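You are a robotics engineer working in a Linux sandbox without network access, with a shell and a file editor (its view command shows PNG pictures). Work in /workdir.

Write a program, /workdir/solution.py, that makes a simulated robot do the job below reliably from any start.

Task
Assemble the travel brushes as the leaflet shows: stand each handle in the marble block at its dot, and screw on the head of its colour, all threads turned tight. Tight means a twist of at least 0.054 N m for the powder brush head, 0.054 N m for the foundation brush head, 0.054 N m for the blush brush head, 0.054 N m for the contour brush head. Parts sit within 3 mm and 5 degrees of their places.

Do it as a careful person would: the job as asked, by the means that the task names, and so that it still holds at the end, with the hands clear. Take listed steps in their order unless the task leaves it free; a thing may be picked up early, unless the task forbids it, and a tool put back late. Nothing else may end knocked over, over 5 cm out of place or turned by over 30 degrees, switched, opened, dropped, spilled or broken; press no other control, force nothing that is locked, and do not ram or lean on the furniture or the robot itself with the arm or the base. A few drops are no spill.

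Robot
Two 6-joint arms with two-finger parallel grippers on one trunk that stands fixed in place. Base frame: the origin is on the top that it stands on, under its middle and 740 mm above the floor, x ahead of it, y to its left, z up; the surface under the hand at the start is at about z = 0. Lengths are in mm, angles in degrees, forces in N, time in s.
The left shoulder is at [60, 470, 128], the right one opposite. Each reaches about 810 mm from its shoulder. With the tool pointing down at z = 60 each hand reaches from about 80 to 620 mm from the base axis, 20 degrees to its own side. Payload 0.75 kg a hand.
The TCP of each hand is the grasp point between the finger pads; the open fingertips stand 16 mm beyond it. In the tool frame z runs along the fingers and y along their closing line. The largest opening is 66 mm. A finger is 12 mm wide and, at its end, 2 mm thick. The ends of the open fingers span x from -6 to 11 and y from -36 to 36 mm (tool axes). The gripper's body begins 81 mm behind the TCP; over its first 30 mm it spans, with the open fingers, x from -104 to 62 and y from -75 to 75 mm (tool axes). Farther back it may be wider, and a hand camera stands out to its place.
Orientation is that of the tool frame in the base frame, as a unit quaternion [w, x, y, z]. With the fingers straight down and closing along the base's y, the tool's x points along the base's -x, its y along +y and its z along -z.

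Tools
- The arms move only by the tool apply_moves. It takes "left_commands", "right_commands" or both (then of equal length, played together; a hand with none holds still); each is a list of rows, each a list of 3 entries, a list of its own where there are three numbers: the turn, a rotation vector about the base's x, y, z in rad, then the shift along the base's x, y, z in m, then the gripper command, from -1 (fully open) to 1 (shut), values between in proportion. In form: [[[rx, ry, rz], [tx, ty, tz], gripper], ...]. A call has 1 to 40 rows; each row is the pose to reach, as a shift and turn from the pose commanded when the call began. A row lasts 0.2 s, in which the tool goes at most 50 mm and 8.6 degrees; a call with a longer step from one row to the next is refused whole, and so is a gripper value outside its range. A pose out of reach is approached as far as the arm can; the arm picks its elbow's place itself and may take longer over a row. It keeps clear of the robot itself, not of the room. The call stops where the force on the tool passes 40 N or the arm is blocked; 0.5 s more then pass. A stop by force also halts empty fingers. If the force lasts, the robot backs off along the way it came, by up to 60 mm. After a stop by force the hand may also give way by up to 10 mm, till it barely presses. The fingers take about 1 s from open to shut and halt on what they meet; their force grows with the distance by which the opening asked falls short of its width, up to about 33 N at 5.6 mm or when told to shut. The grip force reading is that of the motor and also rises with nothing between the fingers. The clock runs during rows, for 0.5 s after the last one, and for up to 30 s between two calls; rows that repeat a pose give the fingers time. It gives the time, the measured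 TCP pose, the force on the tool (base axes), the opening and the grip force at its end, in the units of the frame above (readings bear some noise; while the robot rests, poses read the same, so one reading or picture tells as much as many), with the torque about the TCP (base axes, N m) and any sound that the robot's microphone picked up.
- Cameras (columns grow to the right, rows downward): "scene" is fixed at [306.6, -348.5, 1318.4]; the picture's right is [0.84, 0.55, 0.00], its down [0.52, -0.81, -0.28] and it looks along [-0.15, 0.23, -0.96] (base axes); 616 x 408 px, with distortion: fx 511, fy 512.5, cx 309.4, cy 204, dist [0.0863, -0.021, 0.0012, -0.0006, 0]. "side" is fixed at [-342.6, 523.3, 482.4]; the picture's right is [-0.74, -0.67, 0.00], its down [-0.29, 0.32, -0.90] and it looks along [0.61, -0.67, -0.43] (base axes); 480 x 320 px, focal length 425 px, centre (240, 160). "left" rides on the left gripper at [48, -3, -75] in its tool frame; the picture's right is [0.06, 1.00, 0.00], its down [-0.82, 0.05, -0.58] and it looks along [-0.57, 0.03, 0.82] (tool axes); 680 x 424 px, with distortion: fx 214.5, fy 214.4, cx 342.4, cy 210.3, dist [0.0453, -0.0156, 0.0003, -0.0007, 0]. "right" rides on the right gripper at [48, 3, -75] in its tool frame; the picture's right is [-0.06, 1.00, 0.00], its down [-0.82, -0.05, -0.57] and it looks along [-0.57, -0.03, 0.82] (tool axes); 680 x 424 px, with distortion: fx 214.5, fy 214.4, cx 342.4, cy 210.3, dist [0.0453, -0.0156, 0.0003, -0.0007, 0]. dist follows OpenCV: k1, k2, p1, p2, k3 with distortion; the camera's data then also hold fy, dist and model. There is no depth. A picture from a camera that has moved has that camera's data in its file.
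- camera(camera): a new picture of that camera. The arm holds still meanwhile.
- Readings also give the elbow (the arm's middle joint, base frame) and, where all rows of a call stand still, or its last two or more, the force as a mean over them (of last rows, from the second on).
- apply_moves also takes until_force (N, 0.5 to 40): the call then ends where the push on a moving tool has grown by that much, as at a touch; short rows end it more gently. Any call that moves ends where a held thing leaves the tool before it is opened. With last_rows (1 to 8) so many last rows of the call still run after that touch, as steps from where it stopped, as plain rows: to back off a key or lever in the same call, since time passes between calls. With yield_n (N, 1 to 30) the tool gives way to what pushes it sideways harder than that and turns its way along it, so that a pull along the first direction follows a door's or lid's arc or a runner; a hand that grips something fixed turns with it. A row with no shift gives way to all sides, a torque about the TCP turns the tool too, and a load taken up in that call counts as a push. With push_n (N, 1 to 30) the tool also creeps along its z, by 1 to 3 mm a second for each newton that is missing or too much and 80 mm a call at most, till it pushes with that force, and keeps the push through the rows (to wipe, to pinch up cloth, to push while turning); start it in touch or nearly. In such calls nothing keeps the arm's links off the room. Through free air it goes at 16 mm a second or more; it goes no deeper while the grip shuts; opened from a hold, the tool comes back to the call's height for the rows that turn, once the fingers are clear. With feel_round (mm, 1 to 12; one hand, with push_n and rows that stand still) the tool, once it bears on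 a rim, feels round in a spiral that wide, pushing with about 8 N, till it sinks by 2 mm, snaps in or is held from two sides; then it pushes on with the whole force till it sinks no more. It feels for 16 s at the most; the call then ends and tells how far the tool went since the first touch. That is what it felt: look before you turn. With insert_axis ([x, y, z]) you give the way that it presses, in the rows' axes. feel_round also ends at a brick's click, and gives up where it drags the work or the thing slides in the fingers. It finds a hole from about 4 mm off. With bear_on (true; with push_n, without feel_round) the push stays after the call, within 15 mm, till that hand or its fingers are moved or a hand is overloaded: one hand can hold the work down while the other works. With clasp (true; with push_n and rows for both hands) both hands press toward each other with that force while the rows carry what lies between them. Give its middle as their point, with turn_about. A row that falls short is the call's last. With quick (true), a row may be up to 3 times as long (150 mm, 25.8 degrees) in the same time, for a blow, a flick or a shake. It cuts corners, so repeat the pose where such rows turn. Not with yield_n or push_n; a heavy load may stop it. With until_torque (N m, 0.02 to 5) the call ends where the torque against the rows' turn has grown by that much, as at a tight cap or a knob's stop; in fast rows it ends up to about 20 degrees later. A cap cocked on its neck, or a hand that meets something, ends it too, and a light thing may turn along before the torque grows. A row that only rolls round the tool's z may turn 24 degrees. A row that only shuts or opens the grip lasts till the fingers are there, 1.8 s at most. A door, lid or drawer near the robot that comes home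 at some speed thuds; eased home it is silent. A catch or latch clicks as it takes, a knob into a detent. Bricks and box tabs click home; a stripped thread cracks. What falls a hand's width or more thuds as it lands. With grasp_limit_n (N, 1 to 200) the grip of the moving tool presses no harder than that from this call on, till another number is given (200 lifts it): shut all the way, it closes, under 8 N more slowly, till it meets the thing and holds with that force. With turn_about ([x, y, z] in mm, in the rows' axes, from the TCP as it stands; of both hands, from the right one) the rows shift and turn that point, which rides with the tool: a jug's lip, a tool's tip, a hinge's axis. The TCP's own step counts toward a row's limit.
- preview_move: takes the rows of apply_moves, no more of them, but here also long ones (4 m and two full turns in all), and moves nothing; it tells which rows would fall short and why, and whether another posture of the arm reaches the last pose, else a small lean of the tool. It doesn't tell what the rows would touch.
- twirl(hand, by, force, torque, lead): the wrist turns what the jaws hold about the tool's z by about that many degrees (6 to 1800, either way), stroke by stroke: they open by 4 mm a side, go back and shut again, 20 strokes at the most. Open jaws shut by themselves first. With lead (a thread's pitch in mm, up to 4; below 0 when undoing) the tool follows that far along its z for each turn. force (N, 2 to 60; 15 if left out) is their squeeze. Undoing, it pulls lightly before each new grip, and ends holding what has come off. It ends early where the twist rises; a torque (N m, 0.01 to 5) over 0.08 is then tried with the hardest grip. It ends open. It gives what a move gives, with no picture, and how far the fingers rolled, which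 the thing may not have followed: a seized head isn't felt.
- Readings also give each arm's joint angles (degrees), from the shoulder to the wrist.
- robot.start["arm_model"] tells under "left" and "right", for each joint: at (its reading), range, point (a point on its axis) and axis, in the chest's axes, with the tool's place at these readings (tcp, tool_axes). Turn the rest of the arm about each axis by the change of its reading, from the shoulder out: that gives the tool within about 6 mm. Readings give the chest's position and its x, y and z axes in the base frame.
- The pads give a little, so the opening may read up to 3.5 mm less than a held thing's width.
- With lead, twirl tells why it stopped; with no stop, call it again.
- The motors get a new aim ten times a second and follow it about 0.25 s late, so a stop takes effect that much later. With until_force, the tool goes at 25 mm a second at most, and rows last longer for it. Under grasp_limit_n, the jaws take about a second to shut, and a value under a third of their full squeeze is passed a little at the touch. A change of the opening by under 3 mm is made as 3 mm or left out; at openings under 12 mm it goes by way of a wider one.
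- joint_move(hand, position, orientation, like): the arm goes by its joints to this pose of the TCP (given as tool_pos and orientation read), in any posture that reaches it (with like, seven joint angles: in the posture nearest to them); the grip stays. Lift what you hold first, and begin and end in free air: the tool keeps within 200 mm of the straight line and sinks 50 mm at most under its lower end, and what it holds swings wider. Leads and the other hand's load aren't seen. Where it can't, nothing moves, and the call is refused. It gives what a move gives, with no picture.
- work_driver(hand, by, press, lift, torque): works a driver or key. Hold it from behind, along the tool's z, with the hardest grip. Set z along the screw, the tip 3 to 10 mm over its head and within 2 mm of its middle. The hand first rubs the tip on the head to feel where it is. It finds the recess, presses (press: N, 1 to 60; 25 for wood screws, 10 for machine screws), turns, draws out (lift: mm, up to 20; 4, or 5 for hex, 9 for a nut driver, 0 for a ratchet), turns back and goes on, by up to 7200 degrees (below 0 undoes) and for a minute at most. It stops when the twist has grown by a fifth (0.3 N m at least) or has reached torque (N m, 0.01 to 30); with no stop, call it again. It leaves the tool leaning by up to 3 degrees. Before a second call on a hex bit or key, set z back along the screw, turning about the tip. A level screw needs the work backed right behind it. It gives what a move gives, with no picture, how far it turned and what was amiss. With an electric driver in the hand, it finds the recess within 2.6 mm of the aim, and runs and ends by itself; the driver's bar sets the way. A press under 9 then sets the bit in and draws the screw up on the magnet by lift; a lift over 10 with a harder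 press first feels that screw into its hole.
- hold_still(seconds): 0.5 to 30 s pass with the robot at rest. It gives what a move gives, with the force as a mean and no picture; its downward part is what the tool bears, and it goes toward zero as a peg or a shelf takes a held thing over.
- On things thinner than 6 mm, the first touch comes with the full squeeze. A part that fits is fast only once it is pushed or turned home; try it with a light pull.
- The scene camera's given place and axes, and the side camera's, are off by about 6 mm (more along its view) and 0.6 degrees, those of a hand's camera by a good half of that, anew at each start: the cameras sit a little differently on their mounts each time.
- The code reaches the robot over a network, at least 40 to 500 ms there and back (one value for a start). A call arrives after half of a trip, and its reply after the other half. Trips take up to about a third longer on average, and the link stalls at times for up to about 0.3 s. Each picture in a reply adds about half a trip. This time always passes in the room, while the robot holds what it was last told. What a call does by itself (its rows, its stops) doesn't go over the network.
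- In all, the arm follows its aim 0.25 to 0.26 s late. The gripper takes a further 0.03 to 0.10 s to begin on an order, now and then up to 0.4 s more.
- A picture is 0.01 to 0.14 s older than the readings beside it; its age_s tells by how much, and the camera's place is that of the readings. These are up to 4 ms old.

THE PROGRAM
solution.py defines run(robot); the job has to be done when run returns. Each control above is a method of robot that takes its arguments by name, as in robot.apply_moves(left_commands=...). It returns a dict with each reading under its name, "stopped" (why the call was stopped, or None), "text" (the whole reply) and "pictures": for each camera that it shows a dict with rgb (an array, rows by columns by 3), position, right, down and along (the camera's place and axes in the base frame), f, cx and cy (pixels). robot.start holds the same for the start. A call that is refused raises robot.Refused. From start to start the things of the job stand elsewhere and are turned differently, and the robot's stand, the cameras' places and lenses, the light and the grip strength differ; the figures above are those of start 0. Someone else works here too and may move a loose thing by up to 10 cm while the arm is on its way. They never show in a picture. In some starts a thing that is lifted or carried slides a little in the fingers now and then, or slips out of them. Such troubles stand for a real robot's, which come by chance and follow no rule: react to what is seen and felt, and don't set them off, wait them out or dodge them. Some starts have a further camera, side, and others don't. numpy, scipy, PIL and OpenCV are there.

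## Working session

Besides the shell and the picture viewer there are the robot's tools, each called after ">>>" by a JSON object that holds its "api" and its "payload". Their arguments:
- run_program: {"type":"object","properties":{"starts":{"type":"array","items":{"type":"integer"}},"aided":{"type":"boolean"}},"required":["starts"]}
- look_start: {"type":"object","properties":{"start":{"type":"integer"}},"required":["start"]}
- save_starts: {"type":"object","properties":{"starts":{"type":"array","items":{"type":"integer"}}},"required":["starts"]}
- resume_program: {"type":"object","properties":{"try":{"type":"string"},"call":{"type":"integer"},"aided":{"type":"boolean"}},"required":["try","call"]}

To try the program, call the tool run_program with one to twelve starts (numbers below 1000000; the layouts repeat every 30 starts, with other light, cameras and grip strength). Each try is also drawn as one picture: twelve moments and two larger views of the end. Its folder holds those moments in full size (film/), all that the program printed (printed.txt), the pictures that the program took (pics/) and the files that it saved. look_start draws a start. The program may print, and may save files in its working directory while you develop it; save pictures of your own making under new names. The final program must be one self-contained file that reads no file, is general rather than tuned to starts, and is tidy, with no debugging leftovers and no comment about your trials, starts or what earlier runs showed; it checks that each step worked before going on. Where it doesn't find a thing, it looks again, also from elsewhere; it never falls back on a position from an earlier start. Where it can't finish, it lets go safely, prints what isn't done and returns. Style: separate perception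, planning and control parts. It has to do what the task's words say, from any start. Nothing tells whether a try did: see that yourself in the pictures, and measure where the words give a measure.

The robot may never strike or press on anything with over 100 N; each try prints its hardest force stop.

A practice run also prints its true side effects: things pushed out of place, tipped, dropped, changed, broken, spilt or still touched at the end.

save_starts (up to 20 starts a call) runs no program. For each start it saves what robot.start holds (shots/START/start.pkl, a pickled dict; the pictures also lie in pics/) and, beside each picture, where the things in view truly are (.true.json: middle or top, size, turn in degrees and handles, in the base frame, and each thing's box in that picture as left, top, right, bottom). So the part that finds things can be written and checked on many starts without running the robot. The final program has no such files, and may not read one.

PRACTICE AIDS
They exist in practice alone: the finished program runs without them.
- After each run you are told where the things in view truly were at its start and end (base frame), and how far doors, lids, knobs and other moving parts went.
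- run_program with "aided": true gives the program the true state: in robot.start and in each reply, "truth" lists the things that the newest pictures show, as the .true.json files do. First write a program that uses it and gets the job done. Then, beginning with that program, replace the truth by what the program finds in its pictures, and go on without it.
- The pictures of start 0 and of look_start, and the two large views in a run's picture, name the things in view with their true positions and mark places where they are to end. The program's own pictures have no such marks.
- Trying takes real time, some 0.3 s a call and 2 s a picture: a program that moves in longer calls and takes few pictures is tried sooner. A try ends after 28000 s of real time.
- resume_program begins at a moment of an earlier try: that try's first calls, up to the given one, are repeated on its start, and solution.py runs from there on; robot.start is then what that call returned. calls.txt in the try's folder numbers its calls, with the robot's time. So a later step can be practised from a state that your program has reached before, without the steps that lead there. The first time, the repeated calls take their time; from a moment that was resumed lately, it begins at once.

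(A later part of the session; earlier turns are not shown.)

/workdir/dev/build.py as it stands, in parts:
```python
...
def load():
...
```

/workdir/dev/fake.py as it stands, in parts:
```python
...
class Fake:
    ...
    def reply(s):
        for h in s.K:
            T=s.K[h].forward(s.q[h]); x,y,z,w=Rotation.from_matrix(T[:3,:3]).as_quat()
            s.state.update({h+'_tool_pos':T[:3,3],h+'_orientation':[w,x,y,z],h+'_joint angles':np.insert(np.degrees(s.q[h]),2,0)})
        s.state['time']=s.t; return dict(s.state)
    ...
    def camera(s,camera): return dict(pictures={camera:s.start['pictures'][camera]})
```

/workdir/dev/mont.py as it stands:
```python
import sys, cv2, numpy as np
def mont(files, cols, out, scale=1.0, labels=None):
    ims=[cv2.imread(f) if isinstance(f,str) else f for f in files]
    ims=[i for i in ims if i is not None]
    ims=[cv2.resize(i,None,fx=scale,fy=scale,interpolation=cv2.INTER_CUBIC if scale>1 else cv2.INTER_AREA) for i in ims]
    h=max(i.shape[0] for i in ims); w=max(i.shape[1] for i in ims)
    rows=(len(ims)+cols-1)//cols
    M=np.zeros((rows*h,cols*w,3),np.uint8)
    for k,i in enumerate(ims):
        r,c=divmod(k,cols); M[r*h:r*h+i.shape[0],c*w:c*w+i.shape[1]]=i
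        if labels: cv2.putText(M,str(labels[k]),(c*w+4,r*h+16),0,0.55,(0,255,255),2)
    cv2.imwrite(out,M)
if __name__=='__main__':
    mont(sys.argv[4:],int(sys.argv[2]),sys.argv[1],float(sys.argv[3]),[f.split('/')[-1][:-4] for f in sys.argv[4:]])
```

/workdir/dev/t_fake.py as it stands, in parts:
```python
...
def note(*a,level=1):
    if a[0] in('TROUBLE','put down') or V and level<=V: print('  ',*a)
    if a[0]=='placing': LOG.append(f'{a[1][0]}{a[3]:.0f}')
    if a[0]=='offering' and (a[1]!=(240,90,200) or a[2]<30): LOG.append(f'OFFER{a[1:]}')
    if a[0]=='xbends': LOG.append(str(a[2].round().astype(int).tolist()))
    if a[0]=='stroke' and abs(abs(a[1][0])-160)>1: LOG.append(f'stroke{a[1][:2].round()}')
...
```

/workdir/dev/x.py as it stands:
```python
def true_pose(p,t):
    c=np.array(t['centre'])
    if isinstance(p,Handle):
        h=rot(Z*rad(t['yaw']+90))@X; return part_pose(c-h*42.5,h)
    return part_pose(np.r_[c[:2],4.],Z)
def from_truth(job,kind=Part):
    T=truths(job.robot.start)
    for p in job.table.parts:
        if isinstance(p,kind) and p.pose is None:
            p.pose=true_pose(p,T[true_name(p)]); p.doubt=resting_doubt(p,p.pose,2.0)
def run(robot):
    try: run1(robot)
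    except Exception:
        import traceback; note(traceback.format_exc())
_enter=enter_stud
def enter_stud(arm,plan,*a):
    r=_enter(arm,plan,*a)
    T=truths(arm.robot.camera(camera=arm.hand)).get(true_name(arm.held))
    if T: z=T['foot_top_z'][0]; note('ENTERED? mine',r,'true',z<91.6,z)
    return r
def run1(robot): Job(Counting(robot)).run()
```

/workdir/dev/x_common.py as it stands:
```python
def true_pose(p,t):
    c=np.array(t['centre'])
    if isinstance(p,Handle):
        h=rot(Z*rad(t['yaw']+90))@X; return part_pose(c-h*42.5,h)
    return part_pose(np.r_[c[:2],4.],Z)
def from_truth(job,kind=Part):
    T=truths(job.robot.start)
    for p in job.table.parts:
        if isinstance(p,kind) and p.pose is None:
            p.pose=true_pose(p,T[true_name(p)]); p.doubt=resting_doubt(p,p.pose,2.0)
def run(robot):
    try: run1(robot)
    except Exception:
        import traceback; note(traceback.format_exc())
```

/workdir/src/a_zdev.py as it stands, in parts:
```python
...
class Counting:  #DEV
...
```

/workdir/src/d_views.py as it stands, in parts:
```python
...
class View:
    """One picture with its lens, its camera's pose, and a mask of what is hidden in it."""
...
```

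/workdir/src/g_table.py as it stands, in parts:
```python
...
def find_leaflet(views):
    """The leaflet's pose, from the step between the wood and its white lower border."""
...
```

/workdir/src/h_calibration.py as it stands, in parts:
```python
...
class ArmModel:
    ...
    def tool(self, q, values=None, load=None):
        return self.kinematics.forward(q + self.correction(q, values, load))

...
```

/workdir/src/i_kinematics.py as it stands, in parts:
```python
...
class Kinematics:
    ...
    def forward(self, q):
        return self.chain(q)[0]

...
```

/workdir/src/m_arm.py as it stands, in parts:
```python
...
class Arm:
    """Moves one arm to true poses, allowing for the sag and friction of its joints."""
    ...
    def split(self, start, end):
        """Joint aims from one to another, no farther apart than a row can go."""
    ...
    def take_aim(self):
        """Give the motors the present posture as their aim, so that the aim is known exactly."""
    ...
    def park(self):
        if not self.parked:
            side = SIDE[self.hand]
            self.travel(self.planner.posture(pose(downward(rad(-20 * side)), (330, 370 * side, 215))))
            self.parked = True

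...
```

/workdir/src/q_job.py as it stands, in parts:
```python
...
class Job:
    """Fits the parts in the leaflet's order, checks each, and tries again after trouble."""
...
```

>>> {"api": "run_program", "payload": {"starts": [100,101,102,103,104,105,106,107,108,109]}}

```text
start 100: the program ran to its end; ended at 943 s after 542 calls; force stops 0; side effects: none; picture: runs/037_start100/film.png
truly, at the start (base frame, mm): marble block middle [263.0, -65.0, 18.0], turned 14.0 degrees; pink brush handle middle [288.0, 184.0, 19.0], turned -95.0 degrees; teal brush handle middle [295.0, 273.0, 19.0], turned -95.0 degrees; black brush handle middle [284.0, 139.0, 19.0], turned -95.0 degrees; purple brush handle middle [291.0, 229.0, 19.0], turned -95.0 degrees; powder brush head middle [335.0, -330.0, 33.0], turned -90.0 degrees; foundation brush head middle [265.0, -250.0, 30.0], turned -90.0 degrees; blush brush head middle [335.0, -250.0, 29.0], turned -90.0 degrees; contour brush head middle [265.0, -330.0, 26.0], turned -90.0 degrees; brush head tray middle [300.0, -290.0, 6.0], turned -90.0 degrees; handle tray middle [291.0, 206.0, 6.0], turned -95.0 degrees; leaflet middle [542.0, -50.0, 133.0], turned -102.0 degrees; lilac pyjama shorts middle [339.0, 474.0, 34.0], its own corners (two of the hem, then the upper outer ends) [[329.0, 428.0, 1.0], [458.0, 437.0, 1.0], [457.0, 541.0, 5.0], [309.0, 567.0, 2.0]], the middle of its top edge [415.0, 494.0, 1.0], 18% lying open
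truly, at the end (base frame, mm): marble block middle [263.0, -65.0, 18.0], turned 14.0 degrees; pink brush handle middle [173.0, -88.0, 51.0], turned -168.0 degrees; teal brush handle middle [233.0, -73.0, 51.0], turned -169.0 degrees; black brush handle middle [294.0, -58.0, 51.0], turned -167.0 degrees; purple brush handle middle [354.0, -43.0, 51.0], turned -169.0 degrees; powder brush head middle [173.0, -88.0, 115.0], turned -8.0 degrees; foundation brush head middle [233.0, -73.0, 112.0], turned -58.0 degrees; blush brush head middle [294.0, -58.0, 111.0], turned -16.0 degrees; contour brush head middle [354.0, -43.0, 108.0], turned -9.0 degrees; lilac pyjama shorts middle [339.0, 474.0, 34.0], its own corners (two of the hem, then the upper outer ends) [[329.0, 428.0, 1.0], [458.0, 437.0, 1.0], [457.0, 541.0, 5.0], [309.0, 567.0, 2.0]], the middle of its top edge [415.0, 494.0, 1.0], 18% lying open; brush head tray middle [299.0, -292.0, 6.0], turned -89.0 degrees; handle tray middle [291.0, 206.0, 6.0], turned -95.0 degrees; leaflet middle [542.0, -50.0, 133.0], turned -102.0 degrees
All four brushes are assembled.

start 101: the program ran to its end; ended at 1041 s after 591 calls; force stops 0; side effects: none; picture: runs/037_start101/film.png
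truly, at the start (base frame, mm): marble block middle [230.0, -13.0, 18.0], turned -168.0 degrees; pink brush handle middle [195.0, 189.0, 19.0], turned -94.0 degrees; teal brush handle middle [201.0, 279.0, 19.0], turned -94.0 degrees; black brush handle middle [191.0, 144.0, 19.0], turned -94.0 degrees; purple brush handle middle [198.0, 234.0, 19.0], turned -94.0 degrees; powder brush head middle [287.0, -359.0, 33.0], turned -97.0 degrees; foundation brush head middle [228.0, -271.0, 30.0], turned -97.0 degrees; blush brush head middle [297.0, -279.0, 29.0], turned -97.0 degrees; contour brush head middle [218.0, -350.0, 26.0], turned -97.0 degrees; handle tray middle [198.0, 211.0, 6.0], turned -94.0 degrees; leaflet middle [522.0, -29.0, 133.0], turned -79.0 degrees; brush head tray middle [257.0, -315.0, 6.0], turned -97.0 degrees; lilac pyjama shorts middle [289.0, 474.0, 34.0], its own corners (two of the hem, then the upper outer ends) [[279.0, 428.0, 1.0], [408.0, 437.0, 1.0], [407.0, 542.0, 5.0], [259.0, 567.0, 2.0]], the middle of its top edge [365.0, 494.0, 1.0], 18% lying open
truly, at the end (base frame, mm): marble block middle [230.0, -13.0, 18.0], turned -168.0 degrees; pink brush handle middle [321.0, 7.0, 51.0], turned -170.0 degrees; teal brush handle middle [261.0, -6.0, 51.0], turned -169.0 degrees; black brush handle middle [200.0, -19.0, 51.0], turned 10.0 degrees; purple brush handle middle [139.0, -33.0, 51.0], turned 10.0 degrees; powder brush head middle [321.0, 7.0, 115.0], turned 155.0 degrees; foundation brush head middle [261.0, -6.0, 112.0], turned 123.0 degrees; blush brush head middle [200.0, -19.0, 111.0], turned 154.0 degrees; contour brush head middle [139.0, -33.0, 108.0], turned 153.0 degrees; lilac pyjama shorts middle [289.0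, 474.0, 34.0], its own corners (two of the hem, then the upper outer ends) [[279.0, 428.0, 1.0], [408.0, 437.0, 1.0], [407.0, 542.0, 5.0], [259.0, 567.0, 2.0]], the middle of its top edge [365.0, 494.0, 1.0], 18% lying open; brush head tray middle [255.0, -317.0, 6.0], turned -97.0 degrees; handle tray middle [198.0, 211.0, 6.0], turned -94.0 degrees; leaflet middle [522.0, -29.0, 133.0], turned -79.0 degrees
All four brushes are assembled.

start 102: the program ran to its end; ended at 940 s after 536 calls; force stops 0; side effects: none; picture: runs/037_start102/film.png
truly, at the start (base frame, mm): marble block middle [256.0, 13.0, 18.0], turned 138.0 degrees; pink brush handle middle [261.0, 239.0, 19.0], turned -83.0 degrees; teal brush handle middle [250.0, 328.0, 19.0], turned -83.0 degrees; black brush handle middle [266.0, 194.0, 19.0], turned -83.0 degrees; purple brush handle middle [255.0, 284.0, 19.0], turned -83.0 degrees; powder brush head middle [329.0, -311.0, 33.0], turned -96.0 degrees; foundation brush head middle [268.0, -224.0, 30.0], turned -96.0 degrees; blush brush head middle [337.0, -231.0, 29.0], turned -96.0 degrees; contour brush head middle [260.0, -304.0, 26.0], turned -96.0 degrees; leaflet middle [535.0, -85.0, 133.0], turned -96.0 degrees; brush head tray middle [299.0, -267.0, 6.0], turned -96.0 degrees; handle tray middle [259.0, 262.0, 6.0], turned -83.0 degrees; lilac pyjama shorts middle [339.0, 524.0, 34.0], its own corners (two of the hem, then the upper outer ends) [[329.0, 478.0, 1.0], [458.0, 487.0, 1.0], [457.0, 591.0, 5.0], [309.0, 617.0, 2.0]], the middle of its top edge [415.0, 544.0, 1.0], 18% lying open
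truly, at the end (base frame, mm): marble block middle [256.0, 13.0, 18.0], turned 138.0 degrees; pink brush handle middle [325.0, -49.0, 51.0], turned 135.0 degrees; teal brush handle middle [279.0, -8.0, 51.0], turned 135.0 degrees; black brush handle middle [233.0, 34.0, 51.0], turned 135.0 degrees; purple brush handle middle [187.0, 76.0, 51.0], turned 137.0 degrees; powder brush head middle [325.0, -49.0, 115.0], turned -81.0 degrees; foundation brush head middle [279.0, -8.0, 112.0], turned 70.0 degrees; blush brush head middle [233.0, 34.0, 111.0], turned 100.0 degrees; contour brush head middle [187.0, 76.0, 108.0], turned -124.0 degrees; lilac pyjama shorts middle [339.0, 524.0, 34.0], its own corners (two of the hem, then the upper outer ends) [[329.0, 478.0, 1.0], [458.0, 487.0, 1.0], [457.0, 591.0, 5.0], [309.0, 617.0, 2.0]], the middle of its top edge [415.0, 544.0, 1.0], 18% lying open; brush head tray middle [297.0, -269.0, 6.0], turned -96.0 degrees; handle tray middle [259.0, 262.0, 6.0], turned -83.0 degrees; leaflet middle [535.0, -85.0, 133.0], turned -96.0 degrees
All four brushes are assembled.

start 103: the program ran to its end; ended at 1028 s after 605 calls; force stops 0; side effects: none; picture: runs/037_start103/film.png
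truly, at the start (base frame, mm): marble block middle [272.0, 22.0, 18.0], turned 171.0 degrees; pink brush handle middle [299.0, 282.0, 19.0], turned -94.0 degrees; teal brush handle middle [305.0, 372.0, 19.0], turned -94.0 degrees; black brush handle middle [296.0, 237.0, 19.0], turned -94.0 degrees; purple brush handle middle [302.0, 327.0, 19.0], turned -94.0 degrees; powder brush head middle [348.0, -188.0, 33.0], turned -87.0 degrees; foundation brush head middle [275.0, -111.0, 30.0], turned -87.0 degrees; blush brush head middle [345.0, -108.0, 29.0], turned -87.0 degrees; contour brush head middle [279.0, -191.0, 26.0], turned -87.0 degrees; brush head tray middle [312.0, -150.0, 6.0], turned -87.0 degrees; leaflet middle [517.0, 20.0, 133.0], turned -87.0 degrees; handle tray middle [302.0, 305.0, 6.0], turned -94.0 degrees
truly, at the end (base frame, mm): marble block middle [273.0, 22.0, 18.0], turned 171.0 degrees; pink brush handle middle [365.0, 8.0, 51.0], turned 169.0 degrees; teal brush handle middle [303.0, 18.0, 51.0], turned 170.0 degrees; black brush handle middle [242.0, 27.0, 51.0], turned 168.0 degrees; purple brush handle middle [181.0, 36.0, 51.0], turned 169.0 degrees; powder brush head middle [365.0, 8.0, 115.0], turned -95.0 degrees; foundation brush head middle [303.0, 18.0, 112.0], turned -149.0 degrees; blush brush head middle [242.0, 27.0, 111.0], turned -32.0 degrees; contour brush head middle [181.0, 36.0, 108.0], turned -68.0 degrees; handle tray middle [302.0, 305.0, 6.0], turned -94.0 degrees; lilac pyjama shorts middle [339.0, 574.0, 34.0], its own corners (two of the hem, then the upper outer ends) [[329.0, 528.0, 1.0], [458.0, 537.0, 1.0], [457.0, 642.0, 5.0], [309.0, 667.0, 2.0]], the middle of its top edge [415.0, 594.0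, 1.0], 18% lying open; brush head tray middle [310.0, -152.0, 6.0], turned -88.0 degrees; leaflet middle [517.0, 20.0, 133.0], turned -87.0 degrees
All four brushes are assembled.

start 104: the program ran to its end; ended at 1152 s after 592 calls; force stops 0; side effects: none; picture: runs/037_start104/film.png
truly, at the start (base frame, mm): marble block middle [233.0, -57.0, 18.0], turned -103.0 degrees; pink brush handle middle [181.0, 175.0, 19.0], turned -88.0 degrees; teal brush handle middle [178.0, 265.0, 19.0], turned -88.0 degrees; black brush handle middle [182.0, 130.0, 19.0], turned -88.0 degrees; purple brush handle middle [180.0, 220.0, 19.0], turned -88.0 degrees; powder brush head middle [299.0, -332.0, 33.0], turned -89.0 degrees; foundation brush head middle [227.0, -254.0, 30.0], turned -89.0 degrees; blush brush head middle [297.0, -252.0, 29.0], turned -89.0 degrees; contour brush head middle [229.0, -334.0, 26.0], turned -89.0 degrees; handle tray middle [182.0, 198.0, 6.0], turned -88.0 degrees; brush head tray middle [263.0, -293.0, 6.0], turned -89.0 degrees; leaflet middle [544.0, -176.0, 133.0], turned -94.0 degrees
truly, at the end (base frame, mm): marble block middle [233.0, -57.0, 18.0], turned -103.0 degrees; pink brush handle middle [254.0, 34.0, 51.0], turned 74.0 degrees; teal brush handle middle [240.0, -26.0, 51.0], turned 74.0 degrees; black brush handle middle [226.0, -87.0, 51.0], turned 74.0 degrees; purple brush handle middle [212.0, -147.0, 51.0], turned 74.0 degrees; powder brush head middle [254.0, 34.0, 115.0], turned -134.0 degrees; foundation brush head middle [240.0, -26.0, 112.0], turned -165.0 degrees; blush brush head middle [226.0, -87.0, 111.0], turned -125.0 degrees; contour brush head middle [212.0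, -147.0, 108.0], turned -136.0 degrees; lilac pyjama shorts middle [289.0, 474.0, 34.0], its own corners (two of the hem, then the upper outer ends) [[279.0, 428.0, 1.0], [408.0, 437.0, 1.0], [407.0, 542.0, 5.0], [259.0, 567.0, 2.0]], the middle of its top edge [365.0, 494.0, 1.0], 18% lying open; brush head tray middle [261.0, -294.0, 6.0], turned -88.0 degrees; leaflet middle [544.0, -176.0, 133.0], turned -94.0 degrees; handle tray middle [182.0, 198.0, 6.0], turned -88.0 degrees
All four brushes are assembled.

start 105: the program ran to its end; ended at 1000 s after 587 calls; force stops 0; side effects: none; picture: runs/037_start105/film.png
truly, at the start (base frame, mm): marble block middle [286.0, -60.0, 18.0], turned -83.0 degrees; pink brush handle middle [259.0, 191.0, 19.0], turned -84.0 degrees; teal brush handle middle [250.0, 281.0, 19.0], turned -84.0 degrees; black brush handle middle [264.0, 146.0, 19.0], turned -84.0 degrees; purple brush handle middle [255.0, 236.0, 19.0], turned -84.0 degrees; powder brush head middle [351.0, -366.0, 33.0], turned -89.0 degrees; foundation brush head middle [279.0, -287.0, 30.0], turned -89.0 degrees; blush brush head middle [349.0, -286.0, 29.0], turned -89.0 degrees; contour brush head middle [281.0, -367.0, 26.0], turned -89.0 degrees; handle tray middle [259.0, 214.0, 6.0], turned -84.0 degrees; brush head tray middle [315.0, -326.0, 6.0], turned -89.0 degrees; leaflet middle [554.0, -104.0, 133.0], turned -76.0 degrees; lilac pyjama shorts middle [339.0, 474.0, 34.0], its own corners (two of the hem, then the upper outer ends) [[329.0, 428.0, 1.0], [458.0, 437.0, 1.0], [457.0, 542.0, 5.0], [309.0, 567.0, 2.0]], the middle of its top edge [415.0, 494.0, 1.0], 18% lying open
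truly, at the end (base frame, mm): marble block middle [286.0, -60.0, 18.0], turned -83.0 degrees; pink brush handle middle [274.0, 33.0, 51.0], turned 95.0 degrees; teal brush handle middle [282.0, -29.0, 51.0], turned 96.0 degrees; black brush handle middle [290.0, -91.0, 51.0], turned 94.0 degrees; purple brush handle middle [297.0, -152.0, 51.0], turned 94.0 degrees; powder brush head middle [274.0, 33.0, 115.0], turned 50.0 degrees; foundation brush head middle [282.0, -29.0, 112.0], turned -106.0 degrees; blush brush head middle [290.0, -91.0, 111.0], turned -113.0 degrees; contour brush head middle [297.0, -152.0, 108.0], turned -113.0 degrees; lilac pyjama shorts middle [339.0, 474.0, 34.0], its own corners (two of the hem, then the upper outer ends) [[329.0, 428.0, 1.0], [458.0, 437.0, 1.0], [457.0, 542.0, 5.0], [309.0, 567.0, 2.0]], the middle of its top edge [415.0, 494.0, 1.0], 18% lying open; brush head tray middle [312.0, -328.0, 6.0], turned -89.0 degrees; handle tray middle [259.0, 214.0, 6.0], turned -84.0 degrees; leaflet middle [554.0, -104.0, 133.0], turned -76.0 degrees
All four brushes are assembled.

start 106: the program ran to its end; ended at 932 s after 552 calls; force stops 0; side effects: none; picture: runs/037_start106/film.png
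truly, at the start (base frame, mm): marble block middle [200.0, -36.0, 18.0], turned -80.0 degrees; pink brush handle middle [253.0, 183.0, 19.0], turned -91.0 degrees; teal brush handle middle [255.0, 273.0, 19.0], turned -91.0 degrees; black brush handle middle [252.0, 139.0, 19.0], turned -91.0 degrees; purple brush handle middle [254.0, 228.0, 19.0], turned -91.0 degrees; powder brush head middle [294.0, -306.0, 33.0], turned -85.0 degrees; foundation brush head middle [217.0, -233.0, 30.0], turned -85.0 degrees; blush brush head middle [286.0, -227.0, 29.0], turned -85.0 degrees; contour brush head middle [224.0, -313.0, 26.0], turned -85.0 degrees; leaflet middle [473.0, -15.0, 133.0], turned -97.0 degrees; handle tray middle [255.0, 206.0, 6.0], turned -91.0 degrees; brush head tray middle [255.0, -270.0, 6.0], turned -85.0 degrees; lilac pyjama shorts middle [289.0, 474.0, 33.0], its own corners (two of the hem, then the upper outer ends) [[279.0, 428.0, 1.0], [408.0, 437.0, 1.0], [407.0, 542.0, 5.0], [259.0, 567.0, 2.0]], the middle of its top edge [365.0, 494.0, 1.0], 18% lying open
truly, at the end (base frame, mm): marble block middle [200.0, -36.0, 18.0], turned -80.0 degrees; pink brush handle middle [185.0, 56.0, 51.0], turned 98.0 degrees; teal brush handle middle [195.0, -5.0, 51.0], turned 97.0 degrees; black brush handle middle [205.0, -66.0, 51.0], turned 97.0 degrees; purple brush handle middle [216.0, -127.0, 51.0], turned 97.0 degrees; powder brush head middle [185.0, 56.0, 115.0], turned -105.0 degrees; foundation brush head middle [195.0, -5.0, 112.0], turned -138.0 degrees; blush brush head middle [205.0, -66.0, 111.0], turned -138.0 degrees; contour brush head middle [216.0, -127.0, 108.0], turned -107.0 degrees; lilac pyjama shorts middle [289.0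, 474.0, 33.0], its own corners (two of the hem, then the upper outer ends) [[279.0, 428.0, 1.0], [408.0, 437.0, 1.0], [407.0, 542.0, 5.0], [259.0, 567.0, 2.0]], the middle of its top edge [365.0, 494.0, 1.0], 18% lying open; brush head tray middle [253.0, -272.0, 6.0], turned -85.0 degrees; handle tray middle [255.0, 206.0, 6.0], turned -91.0 degrees; leaflet middle [473.0, -15.0, 133.0], turned -97.0 degrees
All four brushes are assembled.

start 107: the program ran to its end; ended at 1308 s after 700 calls; force stops 0; side effects: none; picture: runs/037_start107/film.png
truly, at the start (base frame, mm): marble block middle [283.0, 44.0, 18.0], turned 53.0 degrees; pink brush handle middle [278.0, 278.0, 19.0], turned -98.0 degrees; teal brush handle middle [291.0, 367.0, 19.0], turned -98.0 degrees; black brush handle middle [272.0, 233.0, 19.0], turned -98.0 degrees; purple brush handle middle [284.0, 322.0, 19.0], turned -98.0 degrees; powder brush head middle [344.0, -205.0, 33.0], turned -90.0 degrees; foundation brush head middle [274.0, -125.0, 30.0], turned -90.0 degrees; blush brush head middle [344.0, -125.0, 29.0], turned -90.0 degrees; contour brush head middle [274.0, -205.0, 26.0], turned -90.0 degrees; handle tray middle [283.0, 300.0, 6.0], turned -98.0 degrees; brush head tray middle [309.0, -165.0, 6.0], turned -90.0 degrees; leaflet middle [563.0, 91.0, 133.0], turned -104.0 degrees; lilac pyjama shorts middle [339.0, 574.0, 34.0], its own corners (two of the hem, then the upper outer ends) [[329.0, 528.0, 1.0], [458.0, 537.0, 1.0], [457.0, 642.0, 5.0], [309.0, 667.0, 2.0]], the middle of its top edge [415.0, 594.0, 1.0], 18% lying open
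truly, at the end (base frame, mm): marble block middle [283.0, 44.0, 18.0], turned 53.0 degrees; pink brush handle middle [227.0, -30.0, 51.0], turned -130.0 degrees; teal brush handle middle [265.0, 20.0, 51.0], turned -130.0 degrees; black brush handle middle [302.0, 69.0, 51.0], turned 51.0 degrees; purple brush handle middle [340.0, 118.0, 51.0], turned -130.0 degrees; powder brush head middle [227.0, -30.0, 115.0], turned 21.0 degrees; foundation brush head middle [265.0, 20.0, 112.0], turned -11.0 degrees; blush brush head middle [302.0, 69.0, 111.0], turned 154.0 degrees; contour brush head middle [340.0, 118.0, 108.0], turned -31.0 degrees; handle tray middle [283.0, 300.0, 6.0], turned -98.0 degrees; lilac pyjama shorts middle [339.0, 574.0, 34.0], its own corners (two of the hem, then the upper outer ends) [[329.0, 528.0, 1.0], [458.0, 537.0, 1.0], [457.0, 642.0, 5.0], [309.0, 667.0, 2.0]], the middle of its top edge [415.0, 594.0, 1.0], 18% lying open; brush head tray middle [308.0, -163.0, 6.0], turned -90.0 degrees; leaflet middle [563.0, 91.0, 133.0], turned -104.0 degrees
Trouble: the right arm stopped in row 21 (right hand): the arm was blocked; the commanded pose is now the measured one.
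Trouble: the pink head is not where it was.
All four brushes are assembled.

start 108: the program ran to its end; ended at 1103 s after 605 calls; force stops 0; side effects: none; picture: runs/037_start108/film.png
truly, at the start (base frame, mm): marble block middle [238.0, 41.0, 18.0], turned -143.0 degrees; pink brush handle middle [236.0, 240.0, 19.0], turned -88.0 degrees; teal brush handle middle [234.0, 330.0, 19.0], turned -88.0 degrees; black brush handle middle [238.0, 195.0, 19.0], turned -88.0 degrees; purple brush handle middle [235.0, 285.0, 19.0], turned -88.0 degrees; powder brush head middle [302.0, -313.0, 33.0], turned -84.0 degrees; foundation brush head middle [224.0, -241.0, 30.0], turned -84.0 degrees; blush brush head middle [294.0, -233.0, 29.0], turned -84.0 degrees; contour brush head middle [233.0, -320.0, 26.0], turned -84.0 degrees; handle tray middle [237.0, 262.0, 6.0], turned -88.0 degrees; leaflet middle [495.0, -17.0, 133.0], turned -92.0 degrees; brush head tray middle [263.0, -277.0, 6.0], turned -84.0 degrees; lilac pyjama shorts middle [289.0, 524.0, 34.0], its own corners (two of the hem, then the upper outer ends) [[279.0, 478.0, 1.0], [408.0, 487.0, 1.0], [407.0, 592.0, 5.0], [259.0, 617.0, 2.0]], the middle of its top edge [365.0, 544.0, 1.0], 18% lying open
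truly, at the end (base frame, mm): marble block middle [238.0, 41.0, 18.0], turned -143.0 degrees; pink brush handle middle [313.0, 96.0, 51.0], turned -56.0 degrees; teal brush handle middle [263.0, 59.0, 51.0], turned -146.0 degrees; black brush handle middle [213.0, 22.0, 51.0], turned -146.0 degrees; purple brush handle middle [163.0, -15.0, 51.0], turned 35.0 degrees; powder brush head middle [313.0, 96.0, 115.0], turned -36.0 degrees; foundation brush head middle [263.0, 59.0, 112.0], turned -69.0 degrees; blush brush head middle [213.0, 22.0, 111.0], turned -170.0 degrees; contour brush head middle [163.0, -15.0, 108.0], turned -170.0 degrees; lilac pyjama shorts middle [289.0, 524.0, 34.0], its own corners (two of the hem, then the upper outer ends) [[279.0, 478.0, 1.0], [408.0, 487.0, 1.0], [407.0, 592.0, 5.0], [259.0, 617.0, 2.0]], the middle of its top edge [365.0, 544.0, 1.0], 18% lying open; brush head tray middle [263.0, -277.0, 6.0], turned -84.0 degrees; handle tray middle [237.0, 262.0, 6.0], turned -88.0 degrees; leaflet middle [495.0, -17.0, 133.0], turned -92.0 degrees
All four brushes are assembled.

start 109: the program ran to its end; ended at 1075 s after 535 calls; force stops 0; side effects: none; picture: runs/037_start109/film.png
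truly, at the start (base frame, mm): marble block middle [294.0, -58.0, 18.0], turned -64.0 degrees; pink brush handle middle [253.0, 176.0, 19.0], turned -108.0 degrees; teal brush handle middle [281.0, 261.0, 19.0], turned -108.0 degrees; black brush handle middle [240.0, 133.0, 19.0], turned -108.0 degrees; purple brush handle middle [267.0, 219.0, 19.0], turned -108.0 degrees; powder brush head middle [344.0, -342.0, 33.0], turned -95.0 degrees; foundation brush head middle [281.0, -256.0, 30.0], turned -95.0 degrees; blush brush head middle [350.0, -262.0, 29.0], turned -95.0 degrees; contour brush head middle [274.0, -336.0, 26.0], turned -95.0 degrees; handle tray middle [262.0, 197.0, 6.0], turned -108.0 degrees; brush head tray middle [312.0, -299.0, 6.0], turned -95.0 degrees; leaflet middle [558.0, -123.0, 133.0], turned -91.0 degrees; lilac pyjama shorts middle [339.0, 474.0, 34.0], its own corners (two of the hem, then the upper outer ends) [[329.0, 428.0, 1.0], [458.0, 437.0, 1.0], [457.0, 542.0, 5.0], [309.0, 567.0, 2.0]], the middle of its top edge [415.0, 494.0, 1.0], 18% lying open
truly, at the end (base frame, mm): marble block middle [294.0, -58.0, 18.0], turned -64.0 degrees; pink brush handle middle [254.0, 26.0, 51.0], turned 114.0 degrees; teal brush handle middle [281.0, -30.0, 51.0], turned 113.0 degrees; black brush handle middle [308.0, -86.0, 51.0], turned 113.0 degrees; purple brush handle middle [335.0, -142.0, 51.0], turned 113.0 degrees; powder brush head middle [254.0, 26.0, 115.0], turned -101.0 degrees; foundation brush head middle [281.0, -30.0, 112.0], turned -101.0 degrees; blush brush head middle [308.0, -86.0, 111.0], turned -100.0 degrees; contour brush head middle [335.0, -142.0, 108.0], turned -101.0 degrees; lilac pyjama shorts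 middle [339.0, 474.0, 34.0], its own corners (two of the hem, then the upper outer ends) [[329.0, 428.0, 1.0], [458.0, 437.0, 1.0], [457.0, 542.0, 5.0], [309.0, 567.0, 2.0]], the middle of its top edge [415.0, 494.0, 1.0], 18% lying open; brush head tray middle [311.0, -301.0, 6.0], turned -95.0 degrees; handle tray middle [262.0, 197.0, 6.0], turned -108.0 degrees; leaflet middle [558.0, -123.0, 133.0], turned -91.0 degrees
All four brushes are assembled.
```

```bash
cd /workdir; cat runs/037_start107/printed.txt; ls runs/037_start107 runs/037_start107/film | head -40; grep -n -i "block\|stop" runs/037_start107/calls.txt | head; grep -n joint_move runs/037_start107/calls.txt
```

```text
Trouble: the right arm stopped in row 21 (right hand): the arm was blocked; the commanded pose is now the measured one.
Trouble: the pink head is not where it was.
All four brushes are assembled.
runs/037_start107:
calls.txt
film
film.png
pics
printed.txt
solution.py

runs/037_start107/film:
00_0s.png
01_42s.png
02_101s.png
03_156s.png
04_257s.png
05_341s.png
06_504s.png
07_695s.png
08_830s.png
09_971s.png
10_1138s.png
11_1308s.png
1:1 1.4 s joint_move
4:4 5.0 s joint_move
6:6 12.0 s joint_move
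7:7 12.9 s joint_move
8:8 13.9 s joint_move
10:10 15.4 s joint_move
21:21 36.2 s joint_move
32:32 57.0 s joint_move
156:156 302.7 s joint_move
310:310 604.5 s joint_move
311:311 605.4 s joint_move
425:425 804.6 s joint_move
510:510 970.9 s joint_move
511:511 971.8 s joint_move
668:668 1248.3 s joint_move
669:669 1249.3 s joint_move
```

View /workdir/runs/037_start107/film.png

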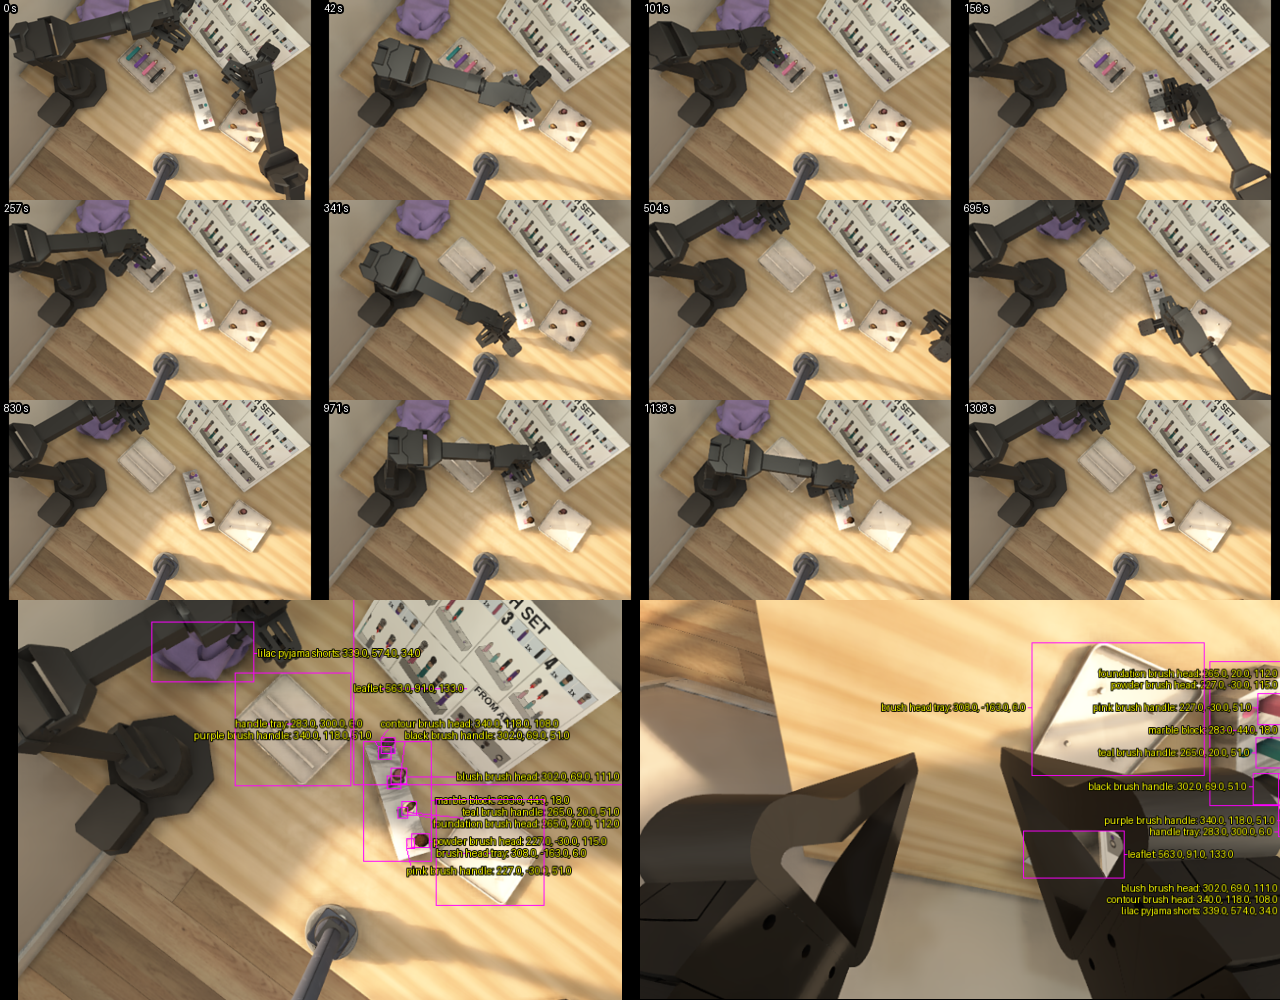

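```bash
cd /workdir && sed -n 296,335p runs/037_start107/calls.txt; ls runs/037_start107/pics | awk -F_ '$1+0>=0' | tr '\n' ' ' | cut -c1-3000
```

```text
296 562.3 s apply_moves
297 566.2 s apply_moves
298 567.4 s apply_moves
299 568.8 s apply_moves
300 578.0 s apply_moves
301 579.3 s apply_moves
302 583.1 s apply_moves
303 584.1 s apply_moves
304 585.5 s apply_moves
305 592.2 s apply_moves
306 593.6 s apply_moves
307 597.5 s apply_moves
308 598.9 s apply_moves
309 603.5 s apply_moves
310 604.5 s joint_move
311 605.4 s joint_move
312 606.8 s apply_moves
313 609.0 s apply_moves
314 610.1 s apply_moves
315 611.5 s apply_moves
316 612.8 s apply_moves
317 614.2 s apply_moves
318 615.4 s apply_moves
319 616.7 s apply_moves
320 618.1 s apply_moves
321 619.4 s apply_moves
322 620.8 s apply_moves
323 622.2 s apply_moves
324 623.6 s apply_moves
325 624.9 s apply_moves
326 626.7 s apply_moves
327 626.9 s camera
328 631.1 s apply_moves
329 631.4 s camera
330 636.5 s apply_moves
331 636.8 s camera
332 638.9 s apply_moves
333 641.5 s apply_moves
334 644.9 s apply_moves
335 645.1 s camera
000_left.json 000_left.png 000_right.json 000_right.png 000_scene.json 000_scene.png 000_side.json 000_side.png 003_left.json 003_left.png 010_left.json 010_left.png 014_right.json 014_right.png 015_scene.json 015_scene.png 017_left.json 017_left.png 020_left.json 020_left.png 022_left.json 022_left.png 027_left.json 027_left.png 030_left.json 030_left.png 032_left.json 032_left.png 036_right.json 036_right.png 041_right.json 041_right.png 044_right.json 044_right.png 046_right.json 046_right.png 049_right.json 049_right.png 051_right.json 051_right.png 056_left.json 056_left.png 060_left.json 060_left.png 062_left.json 062_left.png 068_left.json 068_left.png 072_left.json 072_left.png 075_right.json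 075_right.png 077_right.json 077_right.png 079_right.json 079_right.png 085_right.json 085_right.png 089_right.json 089_right.png 091_right.json 091_right.png 093_right.json 093_right.png 105_right.json 105_right.png 110_left.json 110_left.png 112_left.json 112_left.png 118_left.json 118_left.png 122_left.json 122_left.png 124_right.json 124_right.png 126_right.json 126_right.png 129_right.json 129_right.png 134_right.json 134_right.png 138_right.json 138_right.png 140_right.json 140_right.png 142_right.json 142_right.png 155_right.json 155_right.png 159_left.json 159_left.png 161_left.json 161_left.png 166_left.json 166_left.png 170_left.json 170_left.png 172_right.json 172_right.png 174_right.json 174_right.png 176_right.json 176_right.png 183_right.json 183_right.png 189_scene.json 189_scene.png 191_right.json 191_right.png 198_left.json 198_left.png 200_left.json 200_left.png 202_left.json 202_left.png 210_left.json 210_left.png 212_left.json 212_left.png 214_left.json 214_left.png 216_left.json 216_left.png 228_left.json 228_left.png 230_left.json 230_left.png 232_left.json 232_left.png 238_left.json 238_left.png 241_left.json 241_left.png 244_right.json 244_right.png 246_right.json 246_right.png 248_right.json 248_right.png 256_right.json 256_right.png 260_scene.json 260_scene.png 262_right.json 262_right.png 268_left.json 268_left.png 271_left.json 271_left.png 273_left.json 273_left.png 277_left.json 277_left.png 279_left.json 279_left.png 281_left.json 281_left.png 283_left.json 283_left.png 294_left.json 294_left.png 298_right.json 298_right.png 301_right.json 301_right.png 303_right.json 303_right.png 305_right.json 305_right.png 307_right.json 307_right.png 312_right.json 312_right.png 314_right.json 314_right.png 316_right.json 316_right.png 321_right.json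 321_right.png 323_right.json 323_right.png 330_right.json 330_right.png 370_right.json 370_right.png 372_right.json 372_right.png 374_right.json 374_right.png 378_right.json 378_right.png 380_right.json 380_right.png 382_right.json 382_right.png 384_right.json 384_right.png 387_right.json 387_right.png 393_right.json 393_right.png 395_right.json 395_right.png 397_right.json 397_right.png 401_right.json 401_right.png 403_right.json 403_right.png 407_right.json 407_right.png 410_right.js
```

```bash
cd /workdir && sed -n 280,296p runs/037_start107/calls.txt; python3 - <<'E'
import sys,glob,cv2,json; sys.path.insert(0,'dev')
from mont import mont
fs=[f for f in sorted(glob.glob('runs/037_start107/pics/*.png')) if 321<=int(f.split('/')[-1][:3])<=384]
print(fs)
for f in fs: 
    j=json.load(open(f[:-4]+'.json')); print(f[-14:],j.get('position'),j.get('time'))
mont([cv2.imread(f) for f in fs],3,'view/m.png',0.7,[f.split('/')[-1] for f in fs])
E
```

```text
280 534.5 s apply_moves
281 534.7 s camera
282 537.0 s apply_moves
283 537.2 s camera
284 539.2 s apply_moves
285 540.1 s apply_moves
286 541.9 s apply_moves
287 544.9 s apply_moves
288 546.8 s apply_moves
289 549.4 s apply_moves
290 549.7 s camera
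291 551.3 s apply_moves
292 552.6 s apply_moves
293 554.3 s apply_moves
294 555.6 s apply_moves
295 560.8 s apply_moves
296 562.3 s apply_moves
['runs/037_start107/pics/321_right.png', 'runs/037_start107/pics/323_right.png', 'runs/037_start107/pics/330_right.png', 'runs/037_start107/pics/370_right.png', 'runs/037_start107/pics/372_right.png', 'runs/037_start107/pics/374_right.png', 'runs/037_start107/pics/378_right.png', 'runs/037_start107/pics/380_right.png', 'runs/037_start107/pics/382_right.png', 'runs/037_start107/pics/384_right.png']
/321_right.png [295.7, -19.8, 184.8] None
/323_right.png [292.8, -7.5, 202.3] None
/330_right.png [300.5, -15.3, 181.3] None
/370_right.png [312.3, 3.7, 239.2] None
/372_right.png [418.6, -67.3, 221.6] None
/374_right.png [222.1, -283.3, 157.8] None
/378_right.png [299.2, -114.5, 321.2] None
/380_right.png [273.1, -354.3, 218.9] None
/382_right.png [256.9, -251.1, 158.8] None
/384_right.png [304.5, -223.0, 138.1] None
```

View /workdir/view/m.png

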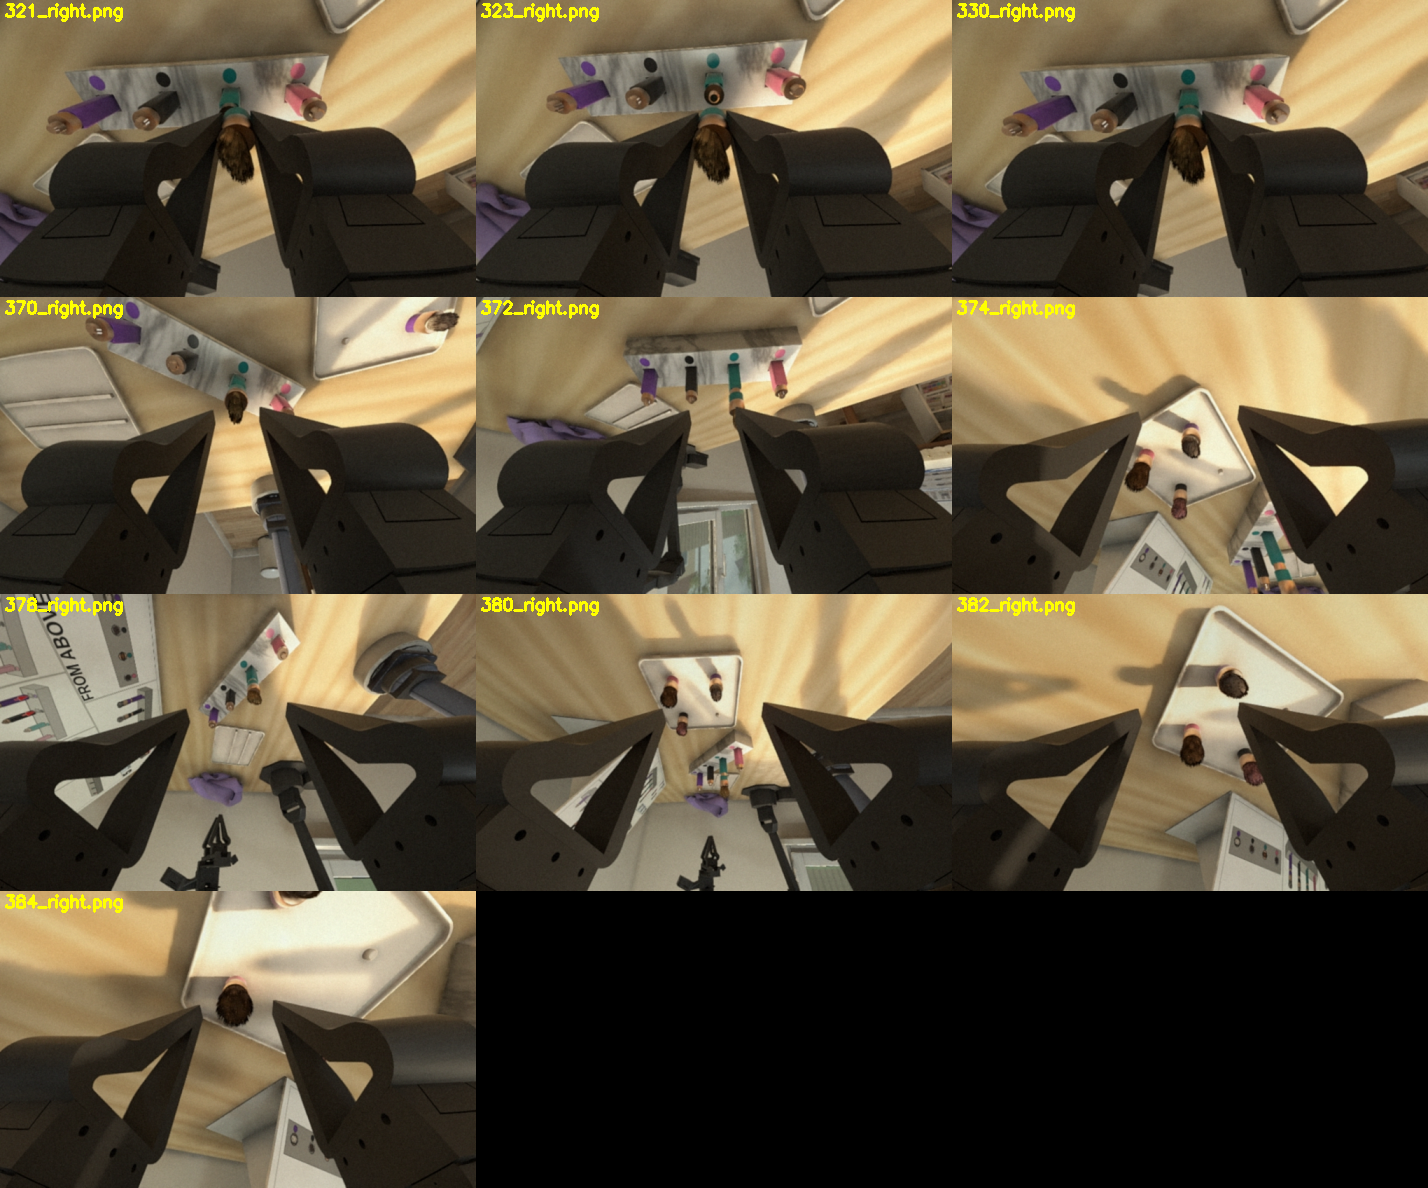

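```bash
cd /workdir && head -14 runs/037_start107/calls.txt; cat > dev/exp18.py <<'E'
_play=Arm.play
def play(self,aims,**o):
    note('PLAY',self.hand,len(aims),np.degrees(self.joints))
    if _DEV['t']<14:
        for q in aims: note('   ',np.degrees(q),self.kinematics.forward(q)[:3,3])
    try: _play(self,aims,**o)
    finally: note('   ->',np.degrees(self.joints),self.tool[:3,3],self.reply['text'][:900].replace('\n',' | ') if self.reply['stopped'] else '')
Arm.play=play
_ap=Counting.__getattr__
def run1(robot):
    job=Job(Counting(robot))
    note(robot.start['text'][:1200])
    job.table.leaflet = find_leaflet([View(robot.start["pictures"]["scene"])])
    for arm in job.arms:
        arm.take_aim()
        try: arm.park()
        except Trouble as e:
            for c in ('scene','right','left'): robot.camera(camera=c)
E
cat dev/x_common.py dev/exp18.py > dev/x.py; python3 dev/build.py dev/x.py
```

```text
1 1.4 s joint_move
2 3.6 s apply_moves
3 3.9 s camera
4 5.0 s joint_move
5 10.6 s apply_moves
6 12.0 s joint_move
7 12.9 s joint_move
8 13.9 s joint_move
9 14.2 s camera
10 15.4 s joint_move
11 20.5 s apply_moves
12 20.8 s camera
13 21.2 s camera
14 24.1 s apply_moves
```

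>>> {"api": "run_program", "payload": {"starts": [107], "aided": true}}

```text
start 107: the program ran to its end; ended at 10 s after 4 calls; force stops 0; side effects: none; picture: runs/038_start107/film.png
truly, at the start (base frame, mm): marble block middle [283.0, 44.0, 18.0], turned 53.0 degrees; pink brush handle middle [278.0, 278.0, 19.0], turned -98.0 degrees; teal brush handle middle [291.0, 367.0, 19.0], turned -98.0 degrees; black brush handle middle [272.0, 233.0, 19.0], turned -98.0 degrees; purple brush handle middle [284.0, 322.0, 19.0], turned -98.0 degrees; powder brush head middle [344.0, -205.0, 33.0], turned -90.0 degrees; foundation brush head middle [274.0, -125.0, 30.0], turned -90.0 degrees; blush brush head middle [344.0, -125.0, 29.0], turned -90.0 degrees; contour brush head middle [274.0, -205.0, 26.0], turned -90.0 degrees; handle tray middle [283.0, 300.0, 6.0], turned -98.0 degrees; brush head tray middle [309.0, -165.0, 6.0], turned -90.0 degrees; leaflet middle [563.0, 91.0, 133.0], turned -104.0 degrees; lilac pyjama shorts middle [339.0, 574.0, 34.0], its own corners (two of the hem, then the upper outer ends) [[329.0, 528.0, 1.0], [458.0, 537.0, 1.0], [457.0, 642.0, 5.0], [309.0, 667.0, 2.0]], the middle of its top edge [415.0, 594.0, 1.0], 18% lying open
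truly, at the end (base frame, mm): marble block middle [283.0, 44.0, 18.0], turned 53.0 degrees; pink brush handle middle [278.0, 278.0, 19.0], turned -98.0 degrees; teal brush handle middle [291.0, 367.0, 19.0], turned -98.0 degrees; black brush handle middle [272.0, 233.0, 19.0], turned -98.0 degrees; purple brush handle middle [284.0, 322.0, 19.0], turned -98.0 degrees; powder brush head middle [344.0, -205.0, 33.0], turned -90.0 degrees; foundation brush head middle [274.0, -125.0, 30.0], turned -90.0 degrees; blush brush head middle [344.0, -125.0, 29.0], turned -90.0 degrees; contour brush head middle [274.0, -205.0, 26.0], turned -90.0 degrees; handle tray middle [283.0, 300.0, 6.0], turned -98.0 degrees; lilac pyjama shorts middle [339.0, 574.0, 34.0], its own corners (two of the hem, then the upper outer ends) [[329.0, 528.0, 1.0], [458.0, 537.0, 1.0], [457.0, 642.0, 5.0], [309.0, 667.0, 2.0]], the middle of its top edge [415.0, 594.0, 1.0], 18% lying open; brush head tray middle [309.0, -165.0, 6.0], turned -90.0 degrees; leaflet middle [563.0, 91.0, 133.0], turned -104.0 degrees
```

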